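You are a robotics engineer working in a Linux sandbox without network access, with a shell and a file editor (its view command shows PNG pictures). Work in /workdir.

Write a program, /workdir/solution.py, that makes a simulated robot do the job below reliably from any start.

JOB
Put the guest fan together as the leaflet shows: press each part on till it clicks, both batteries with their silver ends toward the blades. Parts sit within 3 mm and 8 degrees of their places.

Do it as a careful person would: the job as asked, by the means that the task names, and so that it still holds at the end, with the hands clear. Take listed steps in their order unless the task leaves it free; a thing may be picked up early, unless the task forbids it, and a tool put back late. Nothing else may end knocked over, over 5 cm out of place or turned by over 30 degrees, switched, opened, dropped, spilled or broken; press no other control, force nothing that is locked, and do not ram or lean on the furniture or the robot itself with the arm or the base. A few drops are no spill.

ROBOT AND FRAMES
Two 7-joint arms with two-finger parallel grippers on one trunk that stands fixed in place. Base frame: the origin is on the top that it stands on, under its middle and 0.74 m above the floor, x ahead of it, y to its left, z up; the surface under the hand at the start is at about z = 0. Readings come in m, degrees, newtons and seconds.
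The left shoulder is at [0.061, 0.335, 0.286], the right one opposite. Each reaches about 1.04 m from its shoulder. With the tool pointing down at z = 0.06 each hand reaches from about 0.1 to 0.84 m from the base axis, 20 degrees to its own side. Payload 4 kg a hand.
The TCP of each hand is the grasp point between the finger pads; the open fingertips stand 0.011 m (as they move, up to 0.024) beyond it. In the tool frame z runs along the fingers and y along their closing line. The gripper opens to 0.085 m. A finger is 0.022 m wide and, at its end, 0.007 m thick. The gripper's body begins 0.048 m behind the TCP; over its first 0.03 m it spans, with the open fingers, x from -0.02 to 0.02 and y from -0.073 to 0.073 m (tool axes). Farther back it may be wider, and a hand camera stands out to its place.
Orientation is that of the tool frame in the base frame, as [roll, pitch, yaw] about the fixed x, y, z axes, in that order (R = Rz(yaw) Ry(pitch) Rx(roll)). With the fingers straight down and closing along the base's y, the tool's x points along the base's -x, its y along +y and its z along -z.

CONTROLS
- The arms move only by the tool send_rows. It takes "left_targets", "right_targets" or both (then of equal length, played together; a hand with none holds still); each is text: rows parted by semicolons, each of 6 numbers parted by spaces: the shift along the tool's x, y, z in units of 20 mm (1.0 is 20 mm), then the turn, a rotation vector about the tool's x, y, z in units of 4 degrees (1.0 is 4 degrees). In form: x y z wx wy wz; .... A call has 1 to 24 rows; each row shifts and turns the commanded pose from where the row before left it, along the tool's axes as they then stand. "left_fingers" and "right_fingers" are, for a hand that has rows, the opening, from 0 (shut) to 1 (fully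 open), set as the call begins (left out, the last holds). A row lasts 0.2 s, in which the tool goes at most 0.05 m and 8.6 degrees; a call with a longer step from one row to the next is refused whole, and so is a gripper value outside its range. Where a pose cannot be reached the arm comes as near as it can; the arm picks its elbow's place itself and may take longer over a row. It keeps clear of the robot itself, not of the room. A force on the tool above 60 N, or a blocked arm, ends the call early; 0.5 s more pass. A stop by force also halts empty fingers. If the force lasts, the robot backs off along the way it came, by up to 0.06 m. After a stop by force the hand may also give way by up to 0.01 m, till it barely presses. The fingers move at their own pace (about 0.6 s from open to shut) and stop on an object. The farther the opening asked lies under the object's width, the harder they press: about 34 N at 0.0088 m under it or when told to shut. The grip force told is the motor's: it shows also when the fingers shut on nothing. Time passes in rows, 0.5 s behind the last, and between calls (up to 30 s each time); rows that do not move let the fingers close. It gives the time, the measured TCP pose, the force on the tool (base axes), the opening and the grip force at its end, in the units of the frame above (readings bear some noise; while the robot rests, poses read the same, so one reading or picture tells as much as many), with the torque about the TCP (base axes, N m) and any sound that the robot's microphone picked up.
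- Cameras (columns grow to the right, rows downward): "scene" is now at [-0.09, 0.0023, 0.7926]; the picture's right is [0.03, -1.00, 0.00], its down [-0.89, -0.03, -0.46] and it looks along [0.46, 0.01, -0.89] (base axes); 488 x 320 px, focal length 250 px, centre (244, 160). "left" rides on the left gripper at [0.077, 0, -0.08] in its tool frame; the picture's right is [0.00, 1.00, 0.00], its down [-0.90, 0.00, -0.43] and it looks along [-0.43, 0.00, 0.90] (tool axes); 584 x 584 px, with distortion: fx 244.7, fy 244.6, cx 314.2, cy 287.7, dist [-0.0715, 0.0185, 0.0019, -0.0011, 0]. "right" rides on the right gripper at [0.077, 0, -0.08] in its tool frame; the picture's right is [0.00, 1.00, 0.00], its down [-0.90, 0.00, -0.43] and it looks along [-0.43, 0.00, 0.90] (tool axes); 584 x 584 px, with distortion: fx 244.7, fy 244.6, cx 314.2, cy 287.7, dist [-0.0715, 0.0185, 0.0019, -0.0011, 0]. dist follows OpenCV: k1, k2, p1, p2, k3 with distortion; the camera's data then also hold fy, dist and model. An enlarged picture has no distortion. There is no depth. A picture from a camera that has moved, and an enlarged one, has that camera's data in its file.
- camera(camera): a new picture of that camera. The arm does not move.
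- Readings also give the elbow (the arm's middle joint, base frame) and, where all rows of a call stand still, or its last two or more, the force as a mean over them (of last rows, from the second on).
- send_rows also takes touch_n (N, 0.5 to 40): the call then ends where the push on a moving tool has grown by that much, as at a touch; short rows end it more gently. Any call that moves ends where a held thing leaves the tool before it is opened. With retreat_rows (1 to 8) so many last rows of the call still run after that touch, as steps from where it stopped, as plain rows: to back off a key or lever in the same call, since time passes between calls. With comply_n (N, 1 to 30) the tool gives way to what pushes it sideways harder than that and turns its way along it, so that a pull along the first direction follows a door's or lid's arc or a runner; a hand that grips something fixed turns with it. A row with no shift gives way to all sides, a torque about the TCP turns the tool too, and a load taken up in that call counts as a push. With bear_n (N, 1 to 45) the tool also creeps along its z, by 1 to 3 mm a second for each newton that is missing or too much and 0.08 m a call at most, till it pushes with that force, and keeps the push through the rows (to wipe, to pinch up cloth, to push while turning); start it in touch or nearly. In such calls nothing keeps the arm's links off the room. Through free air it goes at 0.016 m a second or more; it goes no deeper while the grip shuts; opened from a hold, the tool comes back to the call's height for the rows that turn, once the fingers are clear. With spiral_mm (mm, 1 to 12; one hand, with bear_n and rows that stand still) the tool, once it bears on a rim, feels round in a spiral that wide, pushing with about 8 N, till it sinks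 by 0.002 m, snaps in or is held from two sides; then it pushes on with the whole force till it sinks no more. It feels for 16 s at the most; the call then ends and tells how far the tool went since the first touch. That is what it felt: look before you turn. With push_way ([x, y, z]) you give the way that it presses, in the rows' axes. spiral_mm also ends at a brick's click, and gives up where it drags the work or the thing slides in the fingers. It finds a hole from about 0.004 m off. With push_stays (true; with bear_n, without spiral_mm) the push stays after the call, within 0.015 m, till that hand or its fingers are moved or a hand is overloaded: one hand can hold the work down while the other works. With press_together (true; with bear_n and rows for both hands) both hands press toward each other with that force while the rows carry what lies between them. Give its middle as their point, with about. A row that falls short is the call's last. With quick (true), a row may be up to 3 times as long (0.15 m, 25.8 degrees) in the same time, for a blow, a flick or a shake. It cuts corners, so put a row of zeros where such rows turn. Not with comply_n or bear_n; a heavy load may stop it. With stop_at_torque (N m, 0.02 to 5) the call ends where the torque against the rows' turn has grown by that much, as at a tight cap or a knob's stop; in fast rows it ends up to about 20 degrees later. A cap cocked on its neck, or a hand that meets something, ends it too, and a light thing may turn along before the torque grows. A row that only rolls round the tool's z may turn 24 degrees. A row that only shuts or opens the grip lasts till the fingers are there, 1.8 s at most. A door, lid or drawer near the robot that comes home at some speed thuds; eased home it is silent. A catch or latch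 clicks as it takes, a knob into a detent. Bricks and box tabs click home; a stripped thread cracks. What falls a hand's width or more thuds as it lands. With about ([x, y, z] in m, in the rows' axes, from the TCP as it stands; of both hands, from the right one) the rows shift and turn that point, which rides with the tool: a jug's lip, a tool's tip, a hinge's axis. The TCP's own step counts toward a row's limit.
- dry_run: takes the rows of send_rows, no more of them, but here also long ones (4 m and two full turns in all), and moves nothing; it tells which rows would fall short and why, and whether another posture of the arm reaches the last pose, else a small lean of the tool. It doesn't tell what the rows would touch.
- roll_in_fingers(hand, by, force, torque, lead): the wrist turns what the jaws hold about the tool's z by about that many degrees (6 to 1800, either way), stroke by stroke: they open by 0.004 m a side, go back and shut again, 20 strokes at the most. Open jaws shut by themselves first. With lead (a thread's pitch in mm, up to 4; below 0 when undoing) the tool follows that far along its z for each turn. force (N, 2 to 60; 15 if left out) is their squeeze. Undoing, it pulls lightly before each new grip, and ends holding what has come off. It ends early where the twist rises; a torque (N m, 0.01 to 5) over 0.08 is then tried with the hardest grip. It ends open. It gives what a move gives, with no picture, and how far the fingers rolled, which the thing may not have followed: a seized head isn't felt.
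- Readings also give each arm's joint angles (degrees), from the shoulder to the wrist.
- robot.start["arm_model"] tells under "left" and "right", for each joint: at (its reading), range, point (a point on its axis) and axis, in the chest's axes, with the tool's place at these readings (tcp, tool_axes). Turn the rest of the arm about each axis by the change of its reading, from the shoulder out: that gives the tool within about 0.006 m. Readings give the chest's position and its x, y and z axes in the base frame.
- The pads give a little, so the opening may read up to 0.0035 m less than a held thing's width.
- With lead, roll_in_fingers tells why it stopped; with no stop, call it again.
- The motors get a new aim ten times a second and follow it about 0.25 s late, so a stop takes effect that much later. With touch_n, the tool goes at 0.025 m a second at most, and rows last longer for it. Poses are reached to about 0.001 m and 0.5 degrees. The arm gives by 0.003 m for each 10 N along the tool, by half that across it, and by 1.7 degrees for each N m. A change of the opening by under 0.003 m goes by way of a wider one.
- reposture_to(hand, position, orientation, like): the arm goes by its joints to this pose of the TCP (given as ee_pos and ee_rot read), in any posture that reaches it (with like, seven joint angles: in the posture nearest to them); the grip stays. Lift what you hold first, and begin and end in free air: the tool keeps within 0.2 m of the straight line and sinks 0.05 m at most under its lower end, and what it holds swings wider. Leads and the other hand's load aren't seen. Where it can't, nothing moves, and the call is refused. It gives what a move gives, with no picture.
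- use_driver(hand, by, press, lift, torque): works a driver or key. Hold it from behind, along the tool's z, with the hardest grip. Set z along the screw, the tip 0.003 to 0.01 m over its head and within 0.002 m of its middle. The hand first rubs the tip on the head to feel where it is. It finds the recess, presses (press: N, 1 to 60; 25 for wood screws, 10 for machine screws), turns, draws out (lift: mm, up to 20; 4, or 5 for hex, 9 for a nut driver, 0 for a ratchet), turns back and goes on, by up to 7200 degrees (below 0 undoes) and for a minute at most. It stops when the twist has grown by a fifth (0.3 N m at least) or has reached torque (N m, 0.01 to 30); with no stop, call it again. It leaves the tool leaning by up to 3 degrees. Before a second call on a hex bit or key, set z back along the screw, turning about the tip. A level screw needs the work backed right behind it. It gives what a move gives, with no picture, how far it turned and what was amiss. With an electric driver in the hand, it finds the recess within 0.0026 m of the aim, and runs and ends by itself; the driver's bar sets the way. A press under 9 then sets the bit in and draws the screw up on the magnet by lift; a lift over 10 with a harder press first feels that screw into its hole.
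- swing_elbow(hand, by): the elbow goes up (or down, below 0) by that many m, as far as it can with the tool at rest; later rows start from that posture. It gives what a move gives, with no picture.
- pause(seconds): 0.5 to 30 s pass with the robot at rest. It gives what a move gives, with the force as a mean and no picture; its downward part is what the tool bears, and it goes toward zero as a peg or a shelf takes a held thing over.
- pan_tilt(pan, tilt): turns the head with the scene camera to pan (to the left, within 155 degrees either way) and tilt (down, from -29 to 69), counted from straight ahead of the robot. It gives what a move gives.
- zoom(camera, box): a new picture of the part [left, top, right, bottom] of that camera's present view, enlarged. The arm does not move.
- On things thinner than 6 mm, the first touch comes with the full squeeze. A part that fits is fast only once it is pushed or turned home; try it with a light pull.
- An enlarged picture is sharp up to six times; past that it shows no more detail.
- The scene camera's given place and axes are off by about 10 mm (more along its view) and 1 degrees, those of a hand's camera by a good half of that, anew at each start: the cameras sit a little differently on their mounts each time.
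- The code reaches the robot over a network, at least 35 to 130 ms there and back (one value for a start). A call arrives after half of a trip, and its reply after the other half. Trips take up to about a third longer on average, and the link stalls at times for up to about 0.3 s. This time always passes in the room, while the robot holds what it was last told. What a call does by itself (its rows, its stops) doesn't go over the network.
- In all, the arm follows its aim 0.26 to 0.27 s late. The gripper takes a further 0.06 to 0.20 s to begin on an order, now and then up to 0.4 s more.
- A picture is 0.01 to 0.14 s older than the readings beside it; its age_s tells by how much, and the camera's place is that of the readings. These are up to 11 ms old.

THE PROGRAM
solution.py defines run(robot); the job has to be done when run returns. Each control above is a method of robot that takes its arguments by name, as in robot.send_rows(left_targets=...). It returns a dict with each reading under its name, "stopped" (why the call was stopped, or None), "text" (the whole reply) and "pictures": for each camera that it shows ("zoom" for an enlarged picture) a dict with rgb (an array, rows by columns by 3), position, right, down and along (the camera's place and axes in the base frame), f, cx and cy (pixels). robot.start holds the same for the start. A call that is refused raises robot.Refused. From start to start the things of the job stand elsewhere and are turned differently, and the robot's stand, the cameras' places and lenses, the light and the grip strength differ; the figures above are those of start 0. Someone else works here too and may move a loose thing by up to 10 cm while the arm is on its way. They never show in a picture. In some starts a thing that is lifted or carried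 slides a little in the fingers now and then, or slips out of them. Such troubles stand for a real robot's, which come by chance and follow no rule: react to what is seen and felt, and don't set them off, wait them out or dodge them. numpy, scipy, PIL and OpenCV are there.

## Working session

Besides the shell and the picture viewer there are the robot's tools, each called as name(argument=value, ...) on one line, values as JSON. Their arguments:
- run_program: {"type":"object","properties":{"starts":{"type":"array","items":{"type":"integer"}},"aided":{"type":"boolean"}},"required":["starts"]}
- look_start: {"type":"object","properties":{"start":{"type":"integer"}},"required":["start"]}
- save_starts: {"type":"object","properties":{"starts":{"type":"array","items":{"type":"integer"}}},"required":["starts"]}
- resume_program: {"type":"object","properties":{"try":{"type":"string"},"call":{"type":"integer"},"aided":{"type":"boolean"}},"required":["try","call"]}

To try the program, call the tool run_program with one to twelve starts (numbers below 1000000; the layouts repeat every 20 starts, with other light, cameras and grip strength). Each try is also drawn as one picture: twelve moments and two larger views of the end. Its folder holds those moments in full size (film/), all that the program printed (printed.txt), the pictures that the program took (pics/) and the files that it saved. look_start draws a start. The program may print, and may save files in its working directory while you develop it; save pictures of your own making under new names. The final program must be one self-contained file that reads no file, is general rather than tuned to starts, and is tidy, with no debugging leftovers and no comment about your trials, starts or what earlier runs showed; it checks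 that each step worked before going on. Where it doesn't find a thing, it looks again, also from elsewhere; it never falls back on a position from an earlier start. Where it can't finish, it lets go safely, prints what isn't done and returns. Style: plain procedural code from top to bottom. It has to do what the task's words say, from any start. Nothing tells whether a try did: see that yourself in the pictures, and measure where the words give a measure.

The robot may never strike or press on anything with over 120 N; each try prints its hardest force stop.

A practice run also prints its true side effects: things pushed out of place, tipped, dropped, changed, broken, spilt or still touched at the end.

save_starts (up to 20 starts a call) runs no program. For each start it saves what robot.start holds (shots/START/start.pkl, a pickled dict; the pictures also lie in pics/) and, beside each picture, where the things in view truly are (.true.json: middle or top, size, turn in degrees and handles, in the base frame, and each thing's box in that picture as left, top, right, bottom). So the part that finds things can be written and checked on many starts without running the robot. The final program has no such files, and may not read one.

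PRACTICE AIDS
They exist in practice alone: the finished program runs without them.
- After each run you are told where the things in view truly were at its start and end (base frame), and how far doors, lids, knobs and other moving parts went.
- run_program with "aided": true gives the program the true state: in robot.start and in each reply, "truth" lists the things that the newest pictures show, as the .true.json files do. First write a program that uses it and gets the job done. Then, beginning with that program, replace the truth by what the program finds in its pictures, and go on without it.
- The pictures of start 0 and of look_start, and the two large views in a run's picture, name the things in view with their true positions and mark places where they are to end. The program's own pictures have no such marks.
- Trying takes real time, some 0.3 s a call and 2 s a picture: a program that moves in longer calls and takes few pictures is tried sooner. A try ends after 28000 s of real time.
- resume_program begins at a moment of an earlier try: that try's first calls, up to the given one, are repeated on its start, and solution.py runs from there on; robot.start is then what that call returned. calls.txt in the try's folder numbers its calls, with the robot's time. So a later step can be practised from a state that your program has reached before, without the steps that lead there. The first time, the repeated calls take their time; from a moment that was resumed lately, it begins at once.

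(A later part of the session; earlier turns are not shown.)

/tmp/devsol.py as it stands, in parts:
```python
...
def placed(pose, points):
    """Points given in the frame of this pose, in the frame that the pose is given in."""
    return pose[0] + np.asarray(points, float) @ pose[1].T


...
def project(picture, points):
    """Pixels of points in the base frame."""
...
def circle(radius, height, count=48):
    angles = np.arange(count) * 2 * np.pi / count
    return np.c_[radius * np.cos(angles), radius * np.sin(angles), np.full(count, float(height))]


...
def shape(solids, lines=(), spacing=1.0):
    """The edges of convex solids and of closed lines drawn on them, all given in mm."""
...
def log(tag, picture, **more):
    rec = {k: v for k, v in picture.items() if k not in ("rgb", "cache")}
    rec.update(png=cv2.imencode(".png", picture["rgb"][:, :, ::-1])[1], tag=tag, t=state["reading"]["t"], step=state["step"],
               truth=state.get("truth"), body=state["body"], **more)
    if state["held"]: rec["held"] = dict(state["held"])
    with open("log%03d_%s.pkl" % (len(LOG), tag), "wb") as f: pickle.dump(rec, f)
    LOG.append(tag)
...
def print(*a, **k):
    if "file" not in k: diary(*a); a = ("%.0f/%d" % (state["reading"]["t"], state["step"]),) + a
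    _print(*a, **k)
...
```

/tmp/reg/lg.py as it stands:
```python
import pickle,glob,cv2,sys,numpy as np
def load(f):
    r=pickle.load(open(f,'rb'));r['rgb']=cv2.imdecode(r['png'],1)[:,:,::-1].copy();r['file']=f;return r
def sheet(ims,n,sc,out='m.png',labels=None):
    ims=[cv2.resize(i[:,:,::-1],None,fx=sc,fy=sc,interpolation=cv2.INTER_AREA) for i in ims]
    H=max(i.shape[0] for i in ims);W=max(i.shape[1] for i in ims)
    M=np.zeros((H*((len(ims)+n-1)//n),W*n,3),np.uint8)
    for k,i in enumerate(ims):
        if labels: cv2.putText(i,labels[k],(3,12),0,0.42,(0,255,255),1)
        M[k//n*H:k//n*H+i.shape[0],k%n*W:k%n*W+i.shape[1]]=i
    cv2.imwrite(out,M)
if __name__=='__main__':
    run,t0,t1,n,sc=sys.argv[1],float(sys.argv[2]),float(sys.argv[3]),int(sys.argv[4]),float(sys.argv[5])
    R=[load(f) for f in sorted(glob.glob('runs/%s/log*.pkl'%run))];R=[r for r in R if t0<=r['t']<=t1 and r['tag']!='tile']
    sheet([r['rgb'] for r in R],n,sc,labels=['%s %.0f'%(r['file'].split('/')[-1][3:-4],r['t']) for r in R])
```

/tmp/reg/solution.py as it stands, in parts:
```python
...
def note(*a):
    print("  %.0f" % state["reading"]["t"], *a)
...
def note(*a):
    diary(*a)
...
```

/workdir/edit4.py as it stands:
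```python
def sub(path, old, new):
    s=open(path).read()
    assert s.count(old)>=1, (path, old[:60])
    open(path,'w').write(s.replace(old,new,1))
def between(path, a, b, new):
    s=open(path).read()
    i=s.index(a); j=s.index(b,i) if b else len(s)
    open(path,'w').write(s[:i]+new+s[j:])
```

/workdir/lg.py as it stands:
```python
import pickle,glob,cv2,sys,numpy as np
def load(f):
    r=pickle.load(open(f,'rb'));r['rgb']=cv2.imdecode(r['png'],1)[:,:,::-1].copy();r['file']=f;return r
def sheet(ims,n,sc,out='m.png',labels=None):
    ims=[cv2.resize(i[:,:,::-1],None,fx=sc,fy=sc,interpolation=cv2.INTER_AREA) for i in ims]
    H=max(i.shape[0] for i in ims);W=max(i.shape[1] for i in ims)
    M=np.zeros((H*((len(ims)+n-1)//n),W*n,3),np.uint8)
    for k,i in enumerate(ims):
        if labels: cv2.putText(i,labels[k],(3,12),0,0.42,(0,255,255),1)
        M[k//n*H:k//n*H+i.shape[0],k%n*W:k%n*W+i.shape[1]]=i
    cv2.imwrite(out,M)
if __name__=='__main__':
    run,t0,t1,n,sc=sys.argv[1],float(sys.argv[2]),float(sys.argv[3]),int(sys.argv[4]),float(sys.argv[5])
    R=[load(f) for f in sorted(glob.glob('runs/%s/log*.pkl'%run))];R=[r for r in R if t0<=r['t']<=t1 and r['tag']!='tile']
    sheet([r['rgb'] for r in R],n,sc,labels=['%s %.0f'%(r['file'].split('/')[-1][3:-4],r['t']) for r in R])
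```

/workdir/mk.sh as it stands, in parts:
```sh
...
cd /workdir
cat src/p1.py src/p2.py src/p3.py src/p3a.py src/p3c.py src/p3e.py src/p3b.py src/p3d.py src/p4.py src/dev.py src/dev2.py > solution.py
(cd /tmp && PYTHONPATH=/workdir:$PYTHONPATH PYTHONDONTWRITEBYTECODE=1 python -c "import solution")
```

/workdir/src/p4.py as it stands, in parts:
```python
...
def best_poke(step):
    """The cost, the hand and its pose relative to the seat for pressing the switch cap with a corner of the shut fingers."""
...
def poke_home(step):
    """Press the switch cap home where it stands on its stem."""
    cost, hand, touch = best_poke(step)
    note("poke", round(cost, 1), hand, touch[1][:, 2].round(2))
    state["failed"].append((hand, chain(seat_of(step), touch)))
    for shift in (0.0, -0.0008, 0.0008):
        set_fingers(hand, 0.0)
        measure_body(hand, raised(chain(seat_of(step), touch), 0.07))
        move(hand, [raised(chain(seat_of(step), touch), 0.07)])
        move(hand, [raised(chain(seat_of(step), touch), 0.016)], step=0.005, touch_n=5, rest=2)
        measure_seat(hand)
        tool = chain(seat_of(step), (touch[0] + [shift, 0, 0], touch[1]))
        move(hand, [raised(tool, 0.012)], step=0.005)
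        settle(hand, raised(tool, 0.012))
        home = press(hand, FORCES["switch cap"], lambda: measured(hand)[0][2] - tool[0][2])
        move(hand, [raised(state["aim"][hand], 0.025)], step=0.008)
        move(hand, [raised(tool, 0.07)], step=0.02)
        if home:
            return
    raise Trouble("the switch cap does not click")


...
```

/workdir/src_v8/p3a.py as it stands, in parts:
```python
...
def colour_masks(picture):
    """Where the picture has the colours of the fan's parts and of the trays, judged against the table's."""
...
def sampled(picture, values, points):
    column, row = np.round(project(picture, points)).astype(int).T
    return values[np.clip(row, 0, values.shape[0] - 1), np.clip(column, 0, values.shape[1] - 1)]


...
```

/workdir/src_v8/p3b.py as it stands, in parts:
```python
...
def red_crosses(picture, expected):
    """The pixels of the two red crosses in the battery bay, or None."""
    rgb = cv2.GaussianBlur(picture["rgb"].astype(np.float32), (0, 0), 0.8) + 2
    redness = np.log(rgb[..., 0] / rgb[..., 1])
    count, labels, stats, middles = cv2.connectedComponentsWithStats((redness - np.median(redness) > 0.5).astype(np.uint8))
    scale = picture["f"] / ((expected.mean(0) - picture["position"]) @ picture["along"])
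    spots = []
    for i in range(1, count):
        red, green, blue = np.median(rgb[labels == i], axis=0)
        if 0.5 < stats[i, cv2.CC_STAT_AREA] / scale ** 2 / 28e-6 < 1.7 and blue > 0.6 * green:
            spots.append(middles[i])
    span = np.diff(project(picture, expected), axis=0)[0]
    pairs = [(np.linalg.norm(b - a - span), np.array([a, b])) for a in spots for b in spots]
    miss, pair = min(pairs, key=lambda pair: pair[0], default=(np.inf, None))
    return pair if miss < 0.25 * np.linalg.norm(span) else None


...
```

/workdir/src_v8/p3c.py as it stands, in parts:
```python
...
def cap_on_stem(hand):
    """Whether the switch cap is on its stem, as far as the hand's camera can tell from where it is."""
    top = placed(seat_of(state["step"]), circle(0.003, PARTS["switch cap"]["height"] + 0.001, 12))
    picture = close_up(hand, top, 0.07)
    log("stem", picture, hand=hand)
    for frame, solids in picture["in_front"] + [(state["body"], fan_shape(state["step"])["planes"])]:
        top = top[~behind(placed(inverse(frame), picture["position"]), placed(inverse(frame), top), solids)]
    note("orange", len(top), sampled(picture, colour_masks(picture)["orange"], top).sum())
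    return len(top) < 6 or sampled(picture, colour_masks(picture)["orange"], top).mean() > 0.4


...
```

View /workdir/m2.png

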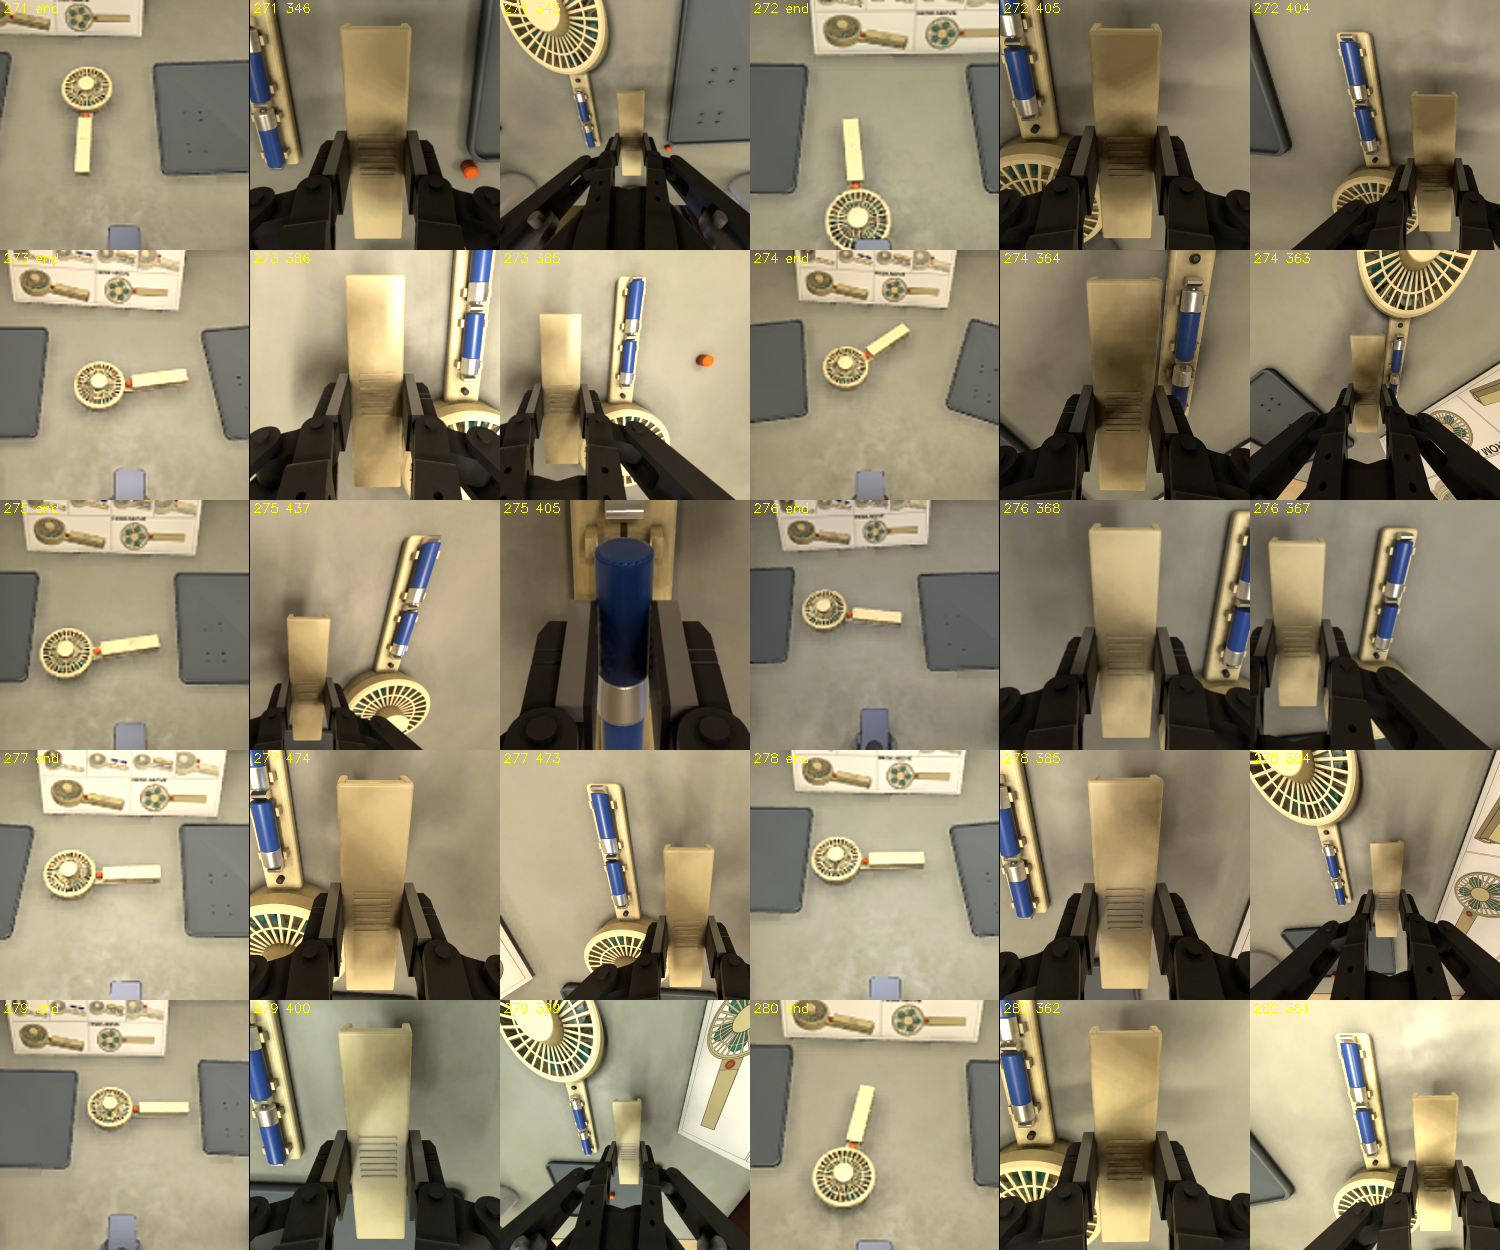

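View /workdir/m.png

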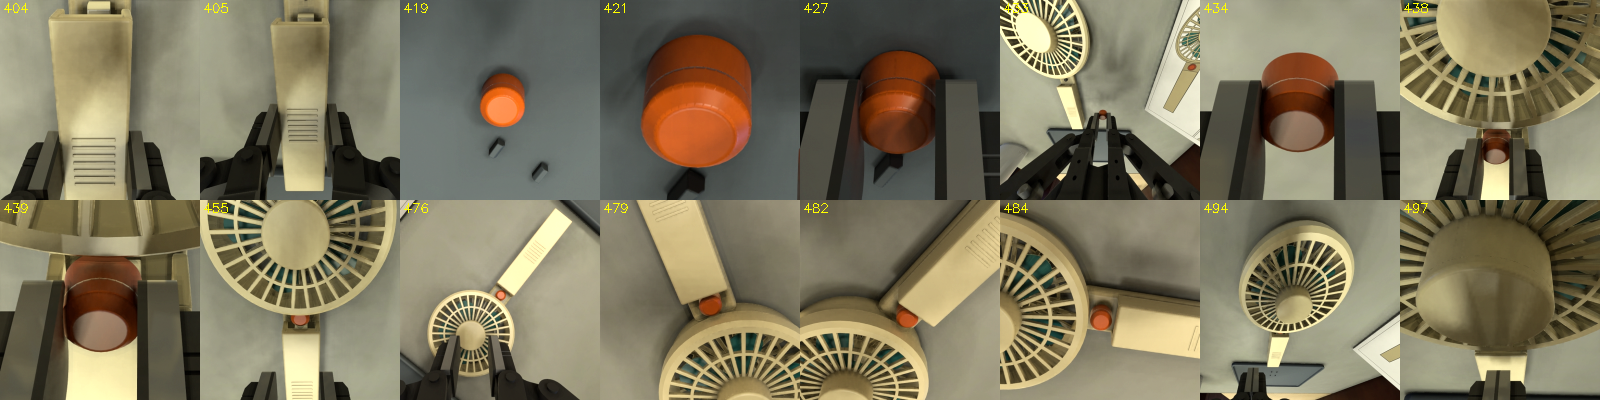

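```bash
cd /workdir && sed -n '/^def colour_masks/,/^$/p;/^def sampled/,/^$/p' solution.py; cd /tmp && python - <<'EOF'
import glob,pickle,numpy as np,cv2
import devsol as S
out=[]
for f in sorted(glob.glob('/workdir/runs/0[56]*/log*_stem.pkl')):
    r=pickle.load(open(f,'rb')); r['rgb']=cv2.imdecode(r['png'],1)[:,:,::-1]
    rgb=cv2.GaussianBlur(r['rgb'].astype(np.float32),(0,0),0.8)+3
    red=np.log(rgb[...,0]/rgb[...,1]); red-=np.median(red)
    v=[]
    for x,z in((0.064,0.025),(0.09,0.03),(0.0,0.054)):
        px=S.project(r,S.placed(r['body'],S.circle(0.003,z,12)+[x,0,0])).round().astype(int)
        v.append(np.median(red[px[:,1].clip(0,red.shape[0]-1),px[:,0].clip(0,red.shape[1]-1)]))
    out.append('%s %.2f(%.2f,%.2f)'%(f.split('/')[3][-3:],*v))
print('; '.join(out))
im=cv2.imread('/workdir/runs/069_start279/pics/455_zoom.png')[:,:,::-1]
rgb=cv2.GaussianBlur(im.astype(np.float32),(0,0),0.8)+3; red=np.log(rgb[...,0]/rgb[...,1]); red-=np.median(red)
h,w=red.shape; print(h,w,red[int(h*.57):int(h*.64):4,w//2].round(2))
EOF
```

```text
def colour_masks(picture):
    """Where the picture has the colours of the fan's parts and of the trays, judged against the table's."""
    shade = np.log(cv2.GaussianBlur(picture["rgb"].astype(np.float32), (0, 0), 0.8) + 3)
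    tones = np.stack([shade[..., 0] - shade[..., 1], shade[..., 2] - shade[..., 1], shade[..., 1]], -1)
    valid = cv2.erode((picture["rgb"].max(2) > 0).astype(np.uint8), disc(3))
    sample = tones[valid > 0][::23]
    red, blue, light = np.moveaxis(tones - np.median(sample[sample[:, 2] > np.percentile(sample[:, 2], 45)], axis=0), -1, 0)
    lit = light > -1.6
    masks = dict(teal=lit & (red < -0.35), orange=lit & (red > 0.45) & (blue < -0.12), blue=(light > -2) & (blue > 0.55) & (red < -0.1),
                 beige=(blue < np.interp(light, [0.0, 0.2], [-0.1, -0.045])) & (abs(red - 0.02) < 0.075) & (light > -0.3),
                 dark=(blue > 0.06) & (light < -0.25))
    masks = {name: mask.astype(np.uint8) for name, mask in masks.items()}
    return dict(masks, blue=cv2.morphologyEx(masks["blue"], cv2.MORPH_CLOSE, disc(3)), free=valid, light=light)

def sampled(picture, values, points):
    column, row = np.round(project(picture, points)).astype(int).T
    return values[np.clip(row, 0, values.shape[0] - 1), np.clip(column, 0, values.shape[1] - 1)]

210 0.60(0.01,0.04); 211 0.62(0.01,0.02); 212 0.71(0.07,0.05); 213 0.75(0.06,0.06); 214 0.69(0.03,0.03); 215 0.62(0.04,0.04); 231 0.63(0.00,0.00); 232 0.84(0.07,0.06); 233 0.72(0.06,0.07); 234 0.71(0.02,0.03); 235 0.73(0.05,0.06); 236 0.85(0.05,0.06); 237 0.83(0.05,0.05); 238 0.72(0.04,0.07); 239 0.52(0.00,0.03); 240 0.85(0.07,0.05); 242 0.82(0.04,0.07); 245 0.77(0.06,0.05); 246 0.82(0.02,0.02); 247 0.82(0.07,0.08); 248 0.54(0.01,0.02); 249 0.59(0.01,0.01); 250 0.58(0.01,0.04)
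584 584 [0.04 0.14 0.42 0.43 0.43 0.44 0.43 0.43 0.49 0.08 0.03]
```

```bash
cd /workdir && python - <<'EOF'
exec(open('edit4.py').read())
sub('src/p3a.py','dark=(blue > 0.06) & (light < -0.25))','dark=(blue > 0.06) & (light < -0.25), reddish=lit & (red > 0.25))')
sub('src/p3c.py','return len(top) < 6 or sampled(picture, colour_masks(picture)["orange"], top)','return len(top) < 6 or sampled(picture, colour_masks(picture)["reddish"], top)')
sub('src/p3b.py','red, green, blue = np.median','_, green, blue = np.median')
sub('src/p4.py','''    cost, hand, touch = best_poke(step)
    note("poke", round(cost, 1), hand,''','''    _, hand, touch = best_poke(step)
    note("poke", hand,''')
EOF
python final.py && cp solution.py final_v4.py && diff final_v3.py final_v4.py; grep -nE "masks(\.|\b.*in masks)|colour_masks\(" solution.py | cut -c1-150
```

```text
2054 lines
801c801
<                  dark=(blue > 0.06) & (light < -0.25))
---
>                  dark=(blue > 0.06) & (light < -0.25), reddish=lit & (red > 0.25))
1107c1107
<     return len(top) < 6 or sampled(picture, colour_masks(picture)["orange"], top).mean() > 0.4
---
>     return len(top) < 6 or sampled(picture, colour_masks(picture)["reddish"], top).mean() > 0.4
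1308c1308
<         red, green, blue = np.median(rgb[labels == i], axis=0)
---
>         _, green, blue = np.median(rgb[labels == i], axis=0)
1952c1952
<     cost, hand, touch = best_poke(step)
---
>     _, hand, touch = best_poke(step)
791:def colour_masks(picture):
802:    masks = {name: mask.astype(np.uint8) for name, mask in masks.items()}
982:    masks = colour_masks(picture)
1107:    return len(top) < 6 or sampled(picture, colour_masks(picture)["reddish"], top).mean() > 0.4
1191:        colour = colour_masks(top).get(COLOURS.get(kind), np.ones(top["rgb"].shape[:2]))
1414:    masks = colour_masks(picture)
```

run_program(starts=[281,282,283,284,285,286,287,288,289,290])

```text
start 281: the program ran to its end; ended at 662 s after 432 calls; force stops 0; side effects: none; picture: runs/070_start281/film.png
truly, at the start (base frame, m): fan body middle [0.326, 0.059, 0.013], turned -2.0 degrees; fan motor middle [0.209, -0.11, 0.015], turned -151.0 degrees; five-blade rotor middle [0.284, 0.239, 0.016], turned 116.0 degrees; rotor cap middle [0.254, -0.045, 0.006], turned 21.0 degrees; fan guard middle [0.396, 0.313, 0.021], turned -75.0 degrees; blue battery middle [0.314, -0.156, 0.007], turned -122.0 degrees; blue battery middle [0.341, -0.332, 0.012], turned -8.0 degrees; battery cover middle [0.427, -0.345, 0.014], turned 109.0 degrees; switch cap middle [0.198, -0.211, 0.006], turned 142.0 degrees; fan head tray middle [0.336, 0.286, 0.006], turned -75.0 degrees; guest fan leaflet middle [0.645, -0.131, 0.133], turned -87.0 degrees; fan handle tray middle [0.371, -0.325, 0.006], turned -90.0 degrees
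truly, at the end (base frame, m): fan body middle [0.321, 0.058, 0.013], turned -1.0 degrees; fan motor middle [0.249, 0.06, 0.019], turned 178.0 degrees; five-blade rotor middle [0.248, 0.063, 0.032], turned 101.0 degrees; rotor cap middle [0.249, 0.06, 0.044], turned 21.0 degrees; fan guard middle [0.249, 0.06, 0.037], turned -120.0 degrees; blue battery middle [0.355, 0.057, 0.02], turned -2.0 degrees; battery cover middle [0.383, 0.057, 0.021], turned 179.0 degrees; switch cap middle [0.313, 0.058, 0.018], turned -132.0 degrees
Trying again: the guard is no longer where it was
The fan is put together.

start 282: the program ran to its end; ended at 627 s after 435 calls; force stops 0; side effects: none; picture: runs/070_start282/film.png
truly, at the start (base frame, m): fan body middle [0.246, -0.062, 0.013], turned -18.0 degrees; fan motor middle [0.196, 0.06, 0.015], turned 146.0 degrees; five-blade rotor middle [0.218, 0.322, 0.016], turned -105.0 degrees; rotor cap middle [0.455, 0.269, 0.006], turned 112.0 degrees; fan guard middle [0.342, 0.296, 0.021], turned -90.0 degrees; blue battery middle [0.217, -0.292, 0.012], turned -152.0 degrees; blue battery middle [0.213, -0.336, 0.012], turned 7.0 degrees; battery cover middle [0.368, -0.227, 0.014], turned 39.0 degrees; switch cap middle [0.307, -0.301, 0.011], turned 65.0 degrees; guest fan leaflet middle [0.602, -0.03, 0.133], turned -93.0 degrees; fan handle tray middle [0.312, -0.286, 0.006], turned -89.0 degrees; fan head tray middle [0.277, 0.286, 0.006], turned -90.0 degrees
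truly, at the end (base frame, m): fan body middle [0.247, -0.062, 0.013], turned -17.0 degrees; fan motor middle [0.177, -0.041, 0.019], turned 145.0 degrees; five-blade rotor middle [0.179, -0.044, 0.032], turned -69.0 degrees; rotor cap middle [0.177, -0.041, 0.044], turned 51.0 degrees; fan guard middle [0.177, -0.041, 0.037], turned -152.0 degrees; battery cover middle [0.306, -0.08, 0.021], turned 163.0 degrees; switch cap middle [0.239, -0.06, 0.018], turned 167.0 degrees
The fan is put together.

start 283: the program ran to its end; ended at 642 s after 425 calls; force stops 0; side effects: none; picture: runs/070_start283/film.png
truly, at the start (base frame, m): fan body middle [0.401, -0.129, 0.013], turned -114.0 degrees; fan motor middle [0.17, 0.012, 0.015], turned 4.0 degrees; five-blade rotor middle [0.266, 0.195, 0.016], turned 100.0 degrees; rotor cap middle [0.275, -0.031, 0.006], turned 95.0 degrees; fan guard middle [0.397, 0.252, 0.021], turned -160.0 degrees; blue battery middle [0.315, -0.509, 0.012], turned -19.0 degrees; blue battery middle [0.151, -0.186, 0.007], turned 11.0 degrees; battery cover middle [0.199, -0.336, 0.009], turned -92.0 degrees; switch cap middle [0.271, -0.198, 0.006], turned -141.0 degrees; guest fan leaflet middle [0.654, -0.138, 0.133], turned -90.0 degrees; fan handle tray middle [0.371, -0.425, 0.006], turned -90.0 degrees; fan head tray middle [0.347, 0.195, 0.006], turned -80.0 degrees
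truly, at the end (base frame, m): fan body middle [0.398, -0.131, 0.013], turned -114.0 degrees; fan motor middle [0.427, -0.065, 0.019], turned 55.0 degrees; five-blade rotor middle [0.424, -0.064, 0.032], turned 154.0 degrees; rotor cap middle [0.427, -0.065, 0.044], turned 162.0 degrees; fan guard middle [0.427, -0.065, 0.037], turned -93.0 degrees; blue battery middle [0.384, -0.162, 0.02], turned -114.0 degrees; battery cover middle [0.372, -0.188, 0.021], turned -114.0 degrees; switch cap middle [0.401, -0.123, 0.018], turned -137.0 degrees
The fan is put together.

start 284: the program ran to its end; ended at 773 s after 542 calls; force stops 0; side effects: none; picture: runs/070_start284/film.png
truly, at the start (base frame, m): fan body middle [0.44, -0.006, 0.013], turned -102.0 degrees; fan motor middle [0.261, 0.164, 0.02], turned -45.0 degrees; five-blade rotor middle [0.295, 0.308, 0.016], turned -84.0 degrees; rotor cap middle [0.184, -0.016, 0.006], turned -57.0 degrees; fan guard middle [0.451, 0.232, 0.021], turned -103.0 degrees; blue battery middle [0.196, -0.076, 0.007], turned -95.0 degrees; blue battery middle [0.351, -0.374, 0.012], turned 33.0 degrees; battery cover middle [0.323, -0.268, 0.014], turned 178.0 degrees; switch cap middle [0.334, -0.22, 0.011], turned -51.0 degrees; fan head tray middle [0.366, 0.278, 0.006], turned -84.0 degrees; fan handle tray middle [0.346, -0.328, 0.006], turned -87.0 degrees; guest fan leaflet middle [0.653, -0.045, 0.133], turned -89.0 degrees
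truly, at the end (base frame, m): fan body middle [0.439, -0.007, 0.013], turned -102.0 degrees; fan motor middle [0.455, 0.064, 0.019], turned -93.0 degrees; five-blade rotor middle [0.457, 0.063, 0.032], turned -21.0 degrees; rotor cap middle [0.455, 0.064, 0.044], turned -38.0 degrees; fan guard middle [0.455, 0.064, 0.037], turned -40.0 degrees; blue battery middle [0.432, -0.039, 0.02], turned -102.0 degrees; battery cover middle [0.427, -0.067, 0.021], turned -102.0 degrees; switch cap middle [0.441, 0.002, 0.018], turned -65.0 degrees
Trying again: the motor has slid in the fingers
Trying again: the switch cap is no longer held
Trying again: the switch cap is no longer held
The fan is put together.

start 285: the program ran to its end; ended at 735 s after 493 calls; force stops 0; side effects: none; picture: runs/070_start285/film.png
truly, at the start (base frame, m): fan body middle [0.196, 0.05, 0.013], turned -90.0 degrees; fan motor middle [0.2, 0.393, 0.02], turned 119.0 degrees; five-blade rotor middle [0.38, 0.182, 0.011], turned -151.0 degrees; fan guard middle [0.303, 0.395, 0.021], turned -163.0 degrees; blue battery middle [0.416, 0.018, 0.007], turned 47.0 degrees; blue battery middle [0.348, -0.138, 0.012], turned 50.0 degrees; battery cover middle [0.419, -0.215, 0.014], turned 76.0 degrees; switch cap middle [0.294, -0.3, 0.011], turned -71.0 degrees; guest fan leaflet middle [0.597, 0.061, 0.133], turned -93.0 degrees; fan head tray middle [0.321, 0.345, 0.006], turned -90.0 degrees; fan handle tray middle [0.312, -0.226, 0.006], turned -91.0 degrees
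truly, at the end (base frame, m): fan body middle [0.196, 0.048, 0.013], turned -91.0 degrees; fan motor middle [0.197, 0.12, 0.019], turned 90.0 degrees; five-blade rotor middle [0.195, 0.123, 0.032], turned 126.0 degrees; fan guard middle [0.197, 0.12, 0.037], turned 173.0 degrees; blue battery middle [0.196, 0.014, 0.02], turned -91.0 degrees; blue battery middle [0.195, -0.043, 0.02], turned -91.0 degrees; battery cover middle [0.195, -0.014, 0.021], turned 90.0 degrees
Trying again: the guard is no longer where it was
The fan is put together.

start 286: the program ran to its end; ended at 639 s after 447 calls; force stops 0; side effects: none; picture: runs/070_start286/film.png
truly, at the start (base frame, m): fan body middle [0.377, -0.026, 0.013], turned 89.0 degrees; fan motor middle [0.185, -0.027, 0.015], turned 124.0 degrees; five-blade rotor middle [0.274, 0.251, 0.016], turned 145.0 degrees; rotor cap middle [0.513, 0.005, 0.006], turned -174.0 degrees; fan guard middle [0.422, 0.287, 0.021], turned -89.0 degrees; blue battery middle [0.486, -0.081, 0.007], turned -46.0 degrees; blue battery middle [0.297, -0.073, 0.007], turned -90.0 degrees; battery cover middle [0.455, -0.289, 0.014], turned -85.0 degrees; guest fan leaflet middle [0.648, -0.096, 0.133], turned -90.0 degrees; fan head tray middle [0.357, 0.275, 0.006], turned -89.0 degrees; fan handle tray middle [0.376, -0.333, 0.006], turned -91.0 degrees
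truly, at the end (base frame, m): fan body middle [0.374, -0.026, 0.013], turned 89.0 degrees; five-blade rotor middle [0.371, -0.095, 0.032], turned 114.0 degrees; rotor cap middle [0.372, -0.098, 0.044], turned -161.0 degrees; fan guard middle [0.372, -0.098, 0.037], turned -105.0 degrees; blue battery middle [0.375, 0.008, 0.019], turned 89.0 degrees; blue battery middle [0.376, 0.065, 0.02], turned 89.0 degrees; battery cover middle [0.375, 0.036, 0.021], turned -91.0 degrees
The fan is put together.

start 287: the program ran to its end; ended at 592 s after 392 calls; force stops 0; side effects: none; picture: runs/070_start287/film.png
truly, at the start (base frame, m): fan body middle [0.304, -0.048, 0.013], turned -91.0 degrees; fan motor middle [0.112, -0.003, 0.015], turned 71.0 degrees; five-blade rotor middle [0.204, 0.326, 0.016], turned -90.0 degrees; rotor cap middle [0.232, 0.126, 0.006], turned -21.0 degrees; fan guard middle [0.346, 0.236, 0.021], turned -144.0 degrees; blue battery middle [0.403, -0.094, 0.007], turned -47.0 degrees; blue battery middle [0.29, -0.254, 0.012], turned 85.0 degrees; battery cover middle [0.375, -0.377, 0.014], turned -31.0 degrees; switch cap middle [0.148, -0.142, 0.006], turned -173.0 degrees; guest fan leaflet middle [0.542, 0.057, 0.133], turned -91.0 degrees; fan head tray middle [0.272, 0.289, 0.006], turned -90.0 degrees; fan handle tray middle [0.321, -0.322, 0.006], turned -94.0 degrees
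truly, at the end (base frame, m): fan body middle [0.306, -0.048, 0.013], turned -92.0 degrees; five-blade rotor middle [0.311, 0.027, 0.032], turned 35.0 degrees; rotor cap middle [0.308, 0.025, 0.044], turned 66.0 degrees; fan guard middle [0.308, 0.025, 0.037], turned -56.0 degrees; blue battery middle [0.305, -0.081, 0.02], turned -92.0 degrees; battery cover middle [0.303, -0.11, 0.021], turned 88.0 degrees; switch cap middle [0.306, -0.039, 0.018], turned -174.0 degrees
The fan is put together.

start 288: the program ran to its end; ended at 1127 s after 803 calls; force stops 0; side effects: none; picture: runs/070_start288/film.png
truly, at the start (base frame, m): fan body middle [0.347, -0.019, 0.013], turned -84.0 degrees; fan motor middle [0.45, -0.015, 0.015], turned -168.0 degrees; five-blade rotor middle [0.244, 0.331, 0.016], turned -23.0 degrees; rotor cap middle [0.165, -0.136, 0.006], turned -135.0 degrees; fan guard middle [0.378, 0.287, 0.021], turned -179.0 degrees; blue battery middle [0.329, -0.252, 0.012], turned 179.0 degrees; blue battery middle [0.24, -0.12, 0.007], turned -122.0 degrees; battery cover middle [0.456, -0.339, 0.014], turned 105.0 degrees; switch cap middle [0.407, -0.345, 0.011], turned 125.0 degrees; fan head tray middle [0.33, 0.289, 0.006], turned -95.0 degrees; fan handle tray middle [0.34, -0.331, 0.006], turned -77.0 degrees; guest fan leaflet middle [0.644, 0.022, 0.133], turned -85.0 degrees
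truly, at the end (base frame, m): fan body middle [0.36, -0.016, 0.013], turned -73.0 degrees; fan motor middle [0.339, 0.053, 0.019], turned 2.0 degrees; five-blade rotor middle [0.342, 0.054, 0.032], turned 22.0 degrees; fan guard middle [0.339, 0.053, 0.037], turned 154.0 degrees; battery cover middle [0.378, -0.076, 0.021], turned 107.0 degrees
Trying again: stopped in row 2 (right hand): the held thing left the tool; the commanded pose is now the measured one
Trying again: the cover does not click
The fan is put together.

start 289: the program ran to its end; ended at 607 s after 420 calls; force stops 0; side effects: none; picture: runs/070_start289/film.png
truly, at the start (base frame, m): fan body middle [0.388, 0.141, 0.013], turned -87.0 degrees; fan motor middle [0.246, 0.193, 0.015], turned 83.0 degrees; five-blade rotor middle [0.28, 0.432, 0.016], turned -25.0 degrees; rotor cap middle [0.298, 0.259, 0.006], turned 172.0 degrees; fan guard middle [0.413, 0.417, 0.021], turned -92.0 degrees; blue battery middle [0.253, 0.077, 0.007], turned 144.0 degrees; blue battery middle [0.28, -0.301, 0.012], turned 161.0 degrees; battery cover middle [0.232, -0.17, 0.014], turned -91.0 degrees; switch cap middle [0.362, -0.146, 0.011], turned 111.0 degrees; guest fan leaflet middle [0.634, 0.129, 0.133], turned -88.0 degrees; fan handle tray middle [0.34, -0.186, 0.006], turned -75.0 degrees; fan head tray middle [0.348, 0.409, 0.006], turned -92.0 degrees
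truly, at the end (base frame, m): fan body middle [0.387, 0.147, 0.013], turned -86.0 degrees; five-blade rotor middle [0.382, 0.216, 0.032], turned -97.0 degrees; fan guard middle [0.382, 0.219, 0.037], turned -134.0 degrees; battery cover middle [0.392, 0.085, 0.021], turned -86.0 degrees
The fan is put together.

start 290: the program ran to its end; ended at 605 s after 427 calls; force stops 0; side effects: none; picture: runs/070_start290/film.png
truly, at the start (base frame, m): fan body middle [0.293, 0.057, 0.013], turned -165.0 degrees; fan motor middle [0.476, 0.21, 0.015], turned -89.0 degrees; five-blade rotor middle [0.291, 0.393, 0.016], turned 117.0 degrees; rotor cap middle [0.328, 0.228, 0.006], turned -154.0 degrees; fan guard middle [0.424, 0.405, 0.021], turned -86.0 degrees; blue battery middle [0.247, -0.078, 0.007], turned -6.0 degrees; blue battery middle [0.47, -0.141, 0.012], turned -1.0 degrees; battery cover middle [0.424, -0.257, 0.014], turned 1.0 degrees; switch cap middle [0.387, -0.331, 0.011], turned 157.0 degrees; fan head tray middle [0.36, 0.39, 0.006], turned -86.0 degrees; fan handle tray middle [0.371, -0.225, 0.006], turned -90.0 degrees; guest fan leaflet middle [0.668, 0.07, 0.133], turned -89.0 degrees
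truly, at the end (base frame, m): fan body middle [0.293, 0.06, 0.013], turned -164.0 degrees; fan motor middle [0.363, 0.081, 0.019], turned -74.0 degrees; five-blade rotor middle [0.36, 0.081, 0.032], turned 165.0 degrees; rotor cap middle [0.363, 0.081, 0.044], turned -49.0 degrees; fan guard middle [0.363, 0.081, 0.037], turned -11.0 degrees; blue battery middle [0.206, 0.035, 0.02], turned -164.0 degrees; blue battery middle [0.261, 0.051, 0.02], turned -163.0 degrees; battery cover middle [0.233, 0.043, 0.021], turned 17.0 degrees; switch cap middle [0.301, 0.063, 0.018], turned -102.0 degrees
The fan is put together.
```

```bash
cd /workdir && cmp solution.py final_v4.py && echo same && cat chk.py && python chk.py 070; ls; ls -d tries/* 2>/dev/null | tail -15
```

```text
same
import sys,glob,cv2,numpy as np
from lg import sheet
ims=[];lab=[]
def fit(im,s=250): 
    k=s/max(im.shape[:2]); return np.clip(cv2.resize(im,None,fx=k,fy=k,interpolation=cv2.INTER_AREA if k<1 else cv2.INTER_CUBIC)*1.3,0,255).astype(np.uint8)
for d in sorted(glob.glob('runs/%s_*'%sys.argv[1])):
    im=cv2.imread(sorted(glob.glob(d+'/film/*.png'))[-1])[:,:,::-1];h,w=im.shape[:2]
    ims.append(fit(im[int(h*.3):int(h*.72),int(w*.37):int(w*.63)]));lab.append(d[14:]+' end')
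    got=0
    for f in sorted(glob.glob(d+'/pics/*_zoom.png'),key=lambda f:-int(f.split('/')[-1].split('_')[0])):
        im=cv2.imread(f)[:,:,::-1];h=cv2.cvtColor(np.ascontiguousarray(im),cv2.COLOR_RGB2HSV)
        if ((h[...,0]>100)&(h[...,0]<125)&(h[...,1]>120)&(h[...,2]>35)).sum()>500:
            ims.append(fit(im));lab.append(d[14:]+' '+f.split('/')[-1][:3]);got+=1
            if got==2:break
sheet(ims,6,1,labels=lab)
ba.py
ba2.py
ba3.py
base.py
base2.py
batv.py
batv2.py
bst.py
cal0.pkl
capz.py
chk.py
devutil.py
edit4.py
endv.py
fall.py
final.py
final_v1.py
final_v2.py
final_v3.py
final_v4.py
fitbody.py
fitbody2.py
fitdim.py
gaps.py
gaps2.py
geo1.py
geo2.py
geo3.py
geo4.py
lay.py
lg.py
m.png
m2.png
mk.sh
mont.py
mos.py
ovl.py
pics
pst.py
reach.py
rs.py
runs
shots
solution.py
src
src_v1
src_v2
src_v3
src_v4
src_v5
src_v6
src_v7
src_v8
start0
tbody.py
tfall.py
theld.py
tpart.py
tsv.py
tsv2.py
tsv3.py
tsv4.py
tv.py
```

View /workdir/m.png

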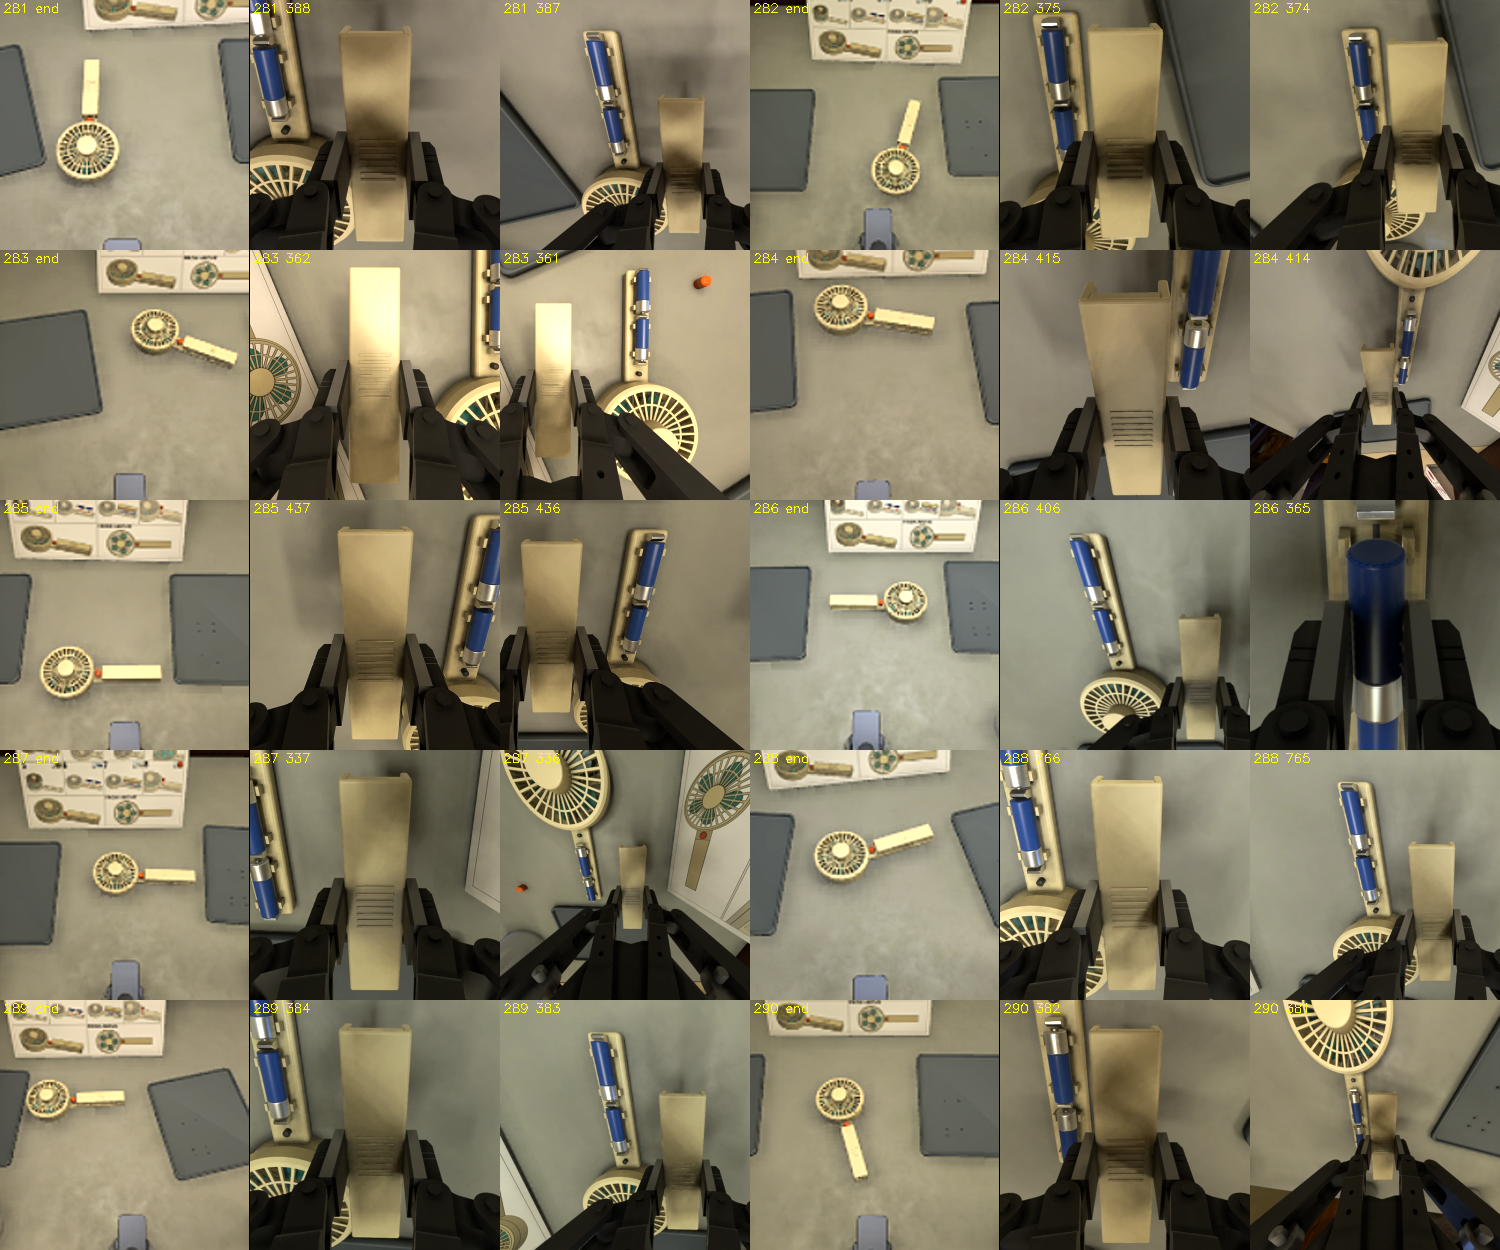

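```bash
cd /workdir && ls -d runs/070_*; for d in runs/070_*; do echo == $d; cat $d/printed.txt; done; ls runs/070_*288*; cat lg.py
```

```text
runs/070_start281
runs/070_start282
runs/070_start283
runs/070_start284
runs/070_start285
runs/070_start286
runs/070_start287
runs/070_start288
runs/070_start289
runs/070_start290
== runs/070_start281
Trying again: the guard is no longer where it was
The fan is put together.
== runs/070_start282
The fan is put together.
== runs/070_start283
The fan is put together.
== runs/070_start284
Trying again: the motor has slid in the fingers
Trying again: the switch cap is no longer held
Trying again: the switch cap is no longer held
The fan is put together.
== runs/070_start285
Trying again: the guard is no longer where it was
The fan is put together.
== runs/070_start286
The fan is put together.
== runs/070_start287
The fan is put together.
== runs/070_start288
Trying again: stopped in row 2 (right hand): the held thing left the tool; the commanded pose is now the measured one
Trying again: the cover does not click
The fan is put together.
== runs/070_start289
The fan is put together.
== runs/070_start290
The fan is put together.
calls.txt
film
film.png
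pics
printed.txt
solution.py
import pickle,glob,cv2,sys,numpy as np
def load(f):
    r=pickle.load(open(f,'rb'));r['rgb']=cv2.imdecode(r['png'],1)[:,:,::-1].copy();r['file']=f;return r
def sheet(ims,n,sc,out='m.png',labels=None):
    ims=[cv2.resize(i[:,:,::-1],None,fx=sc,fy=sc,interpolation=cv2.INTER_AREA) for i in ims]
    H=max(i.shape[0] for i in ims);W=max(i.shape[1] for i in ims)
    M=np.zeros((H*((len(ims)+n-1)//n),W*n,3),np.uint8)
    for k,i in enumerate(ims):
        if labels: cv2.putText(i,labels[k],(3,12),0,0.42,(0,255,255),1)
        M[k//n*H:k//n*H+i.shape[0],k%n*W:k%n*W+i.shape[1]]=i
    cv2.imwrite(out,M)
if __name__=='__main__':
    run,t0,t1,n,sc=sys.argv[1],float(sys.argv[2]),float(sys.argv[3]),int(sys.argv[4]),float(sys.argv[5])
    R=[load(f) for f in sorted(glob.glob('runs/%s/log*.pkl'%run))];R=[r for r in R if t0<=r['t']<=t1 and r['tag']!='tile']
    sheet([r['rgb'] for r in R],n,sc,labels=['%s %.0f'%(r['file'].split('/')[-1][3:-4],r['t']) for r in R])
```

```bash
cd /workdir && wc -l runs/070_*/calls.txt; grep -n -i -E "left the tool|thud|click|sound" runs/070_start288/calls.txt | cut -c1-260 | head -60; echo; head -5 runs/070_start288/calls.txt | cut -c1-300
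```

```text
  432 runs/070_start281/calls.txt
  435 runs/070_start282/calls.txt
  425 runs/070_start283/calls.txt
  542 runs/070_start284/calls.txt
  493 runs/070_start285/calls.txt
  447 runs/070_start286/calls.txt
  392 runs/070_start287/calls.txt
  803 runs/070_start288/calls.txt
  420 runs/070_start289/calls.txt
  427 runs/070_start290/calls.txt
 4816 total

1 2.4 s send_rows
2 4.8 s send_rows
3 6.2 s send_rows
4 8.6 s send_rows
5 10.4 s reposture_to
```

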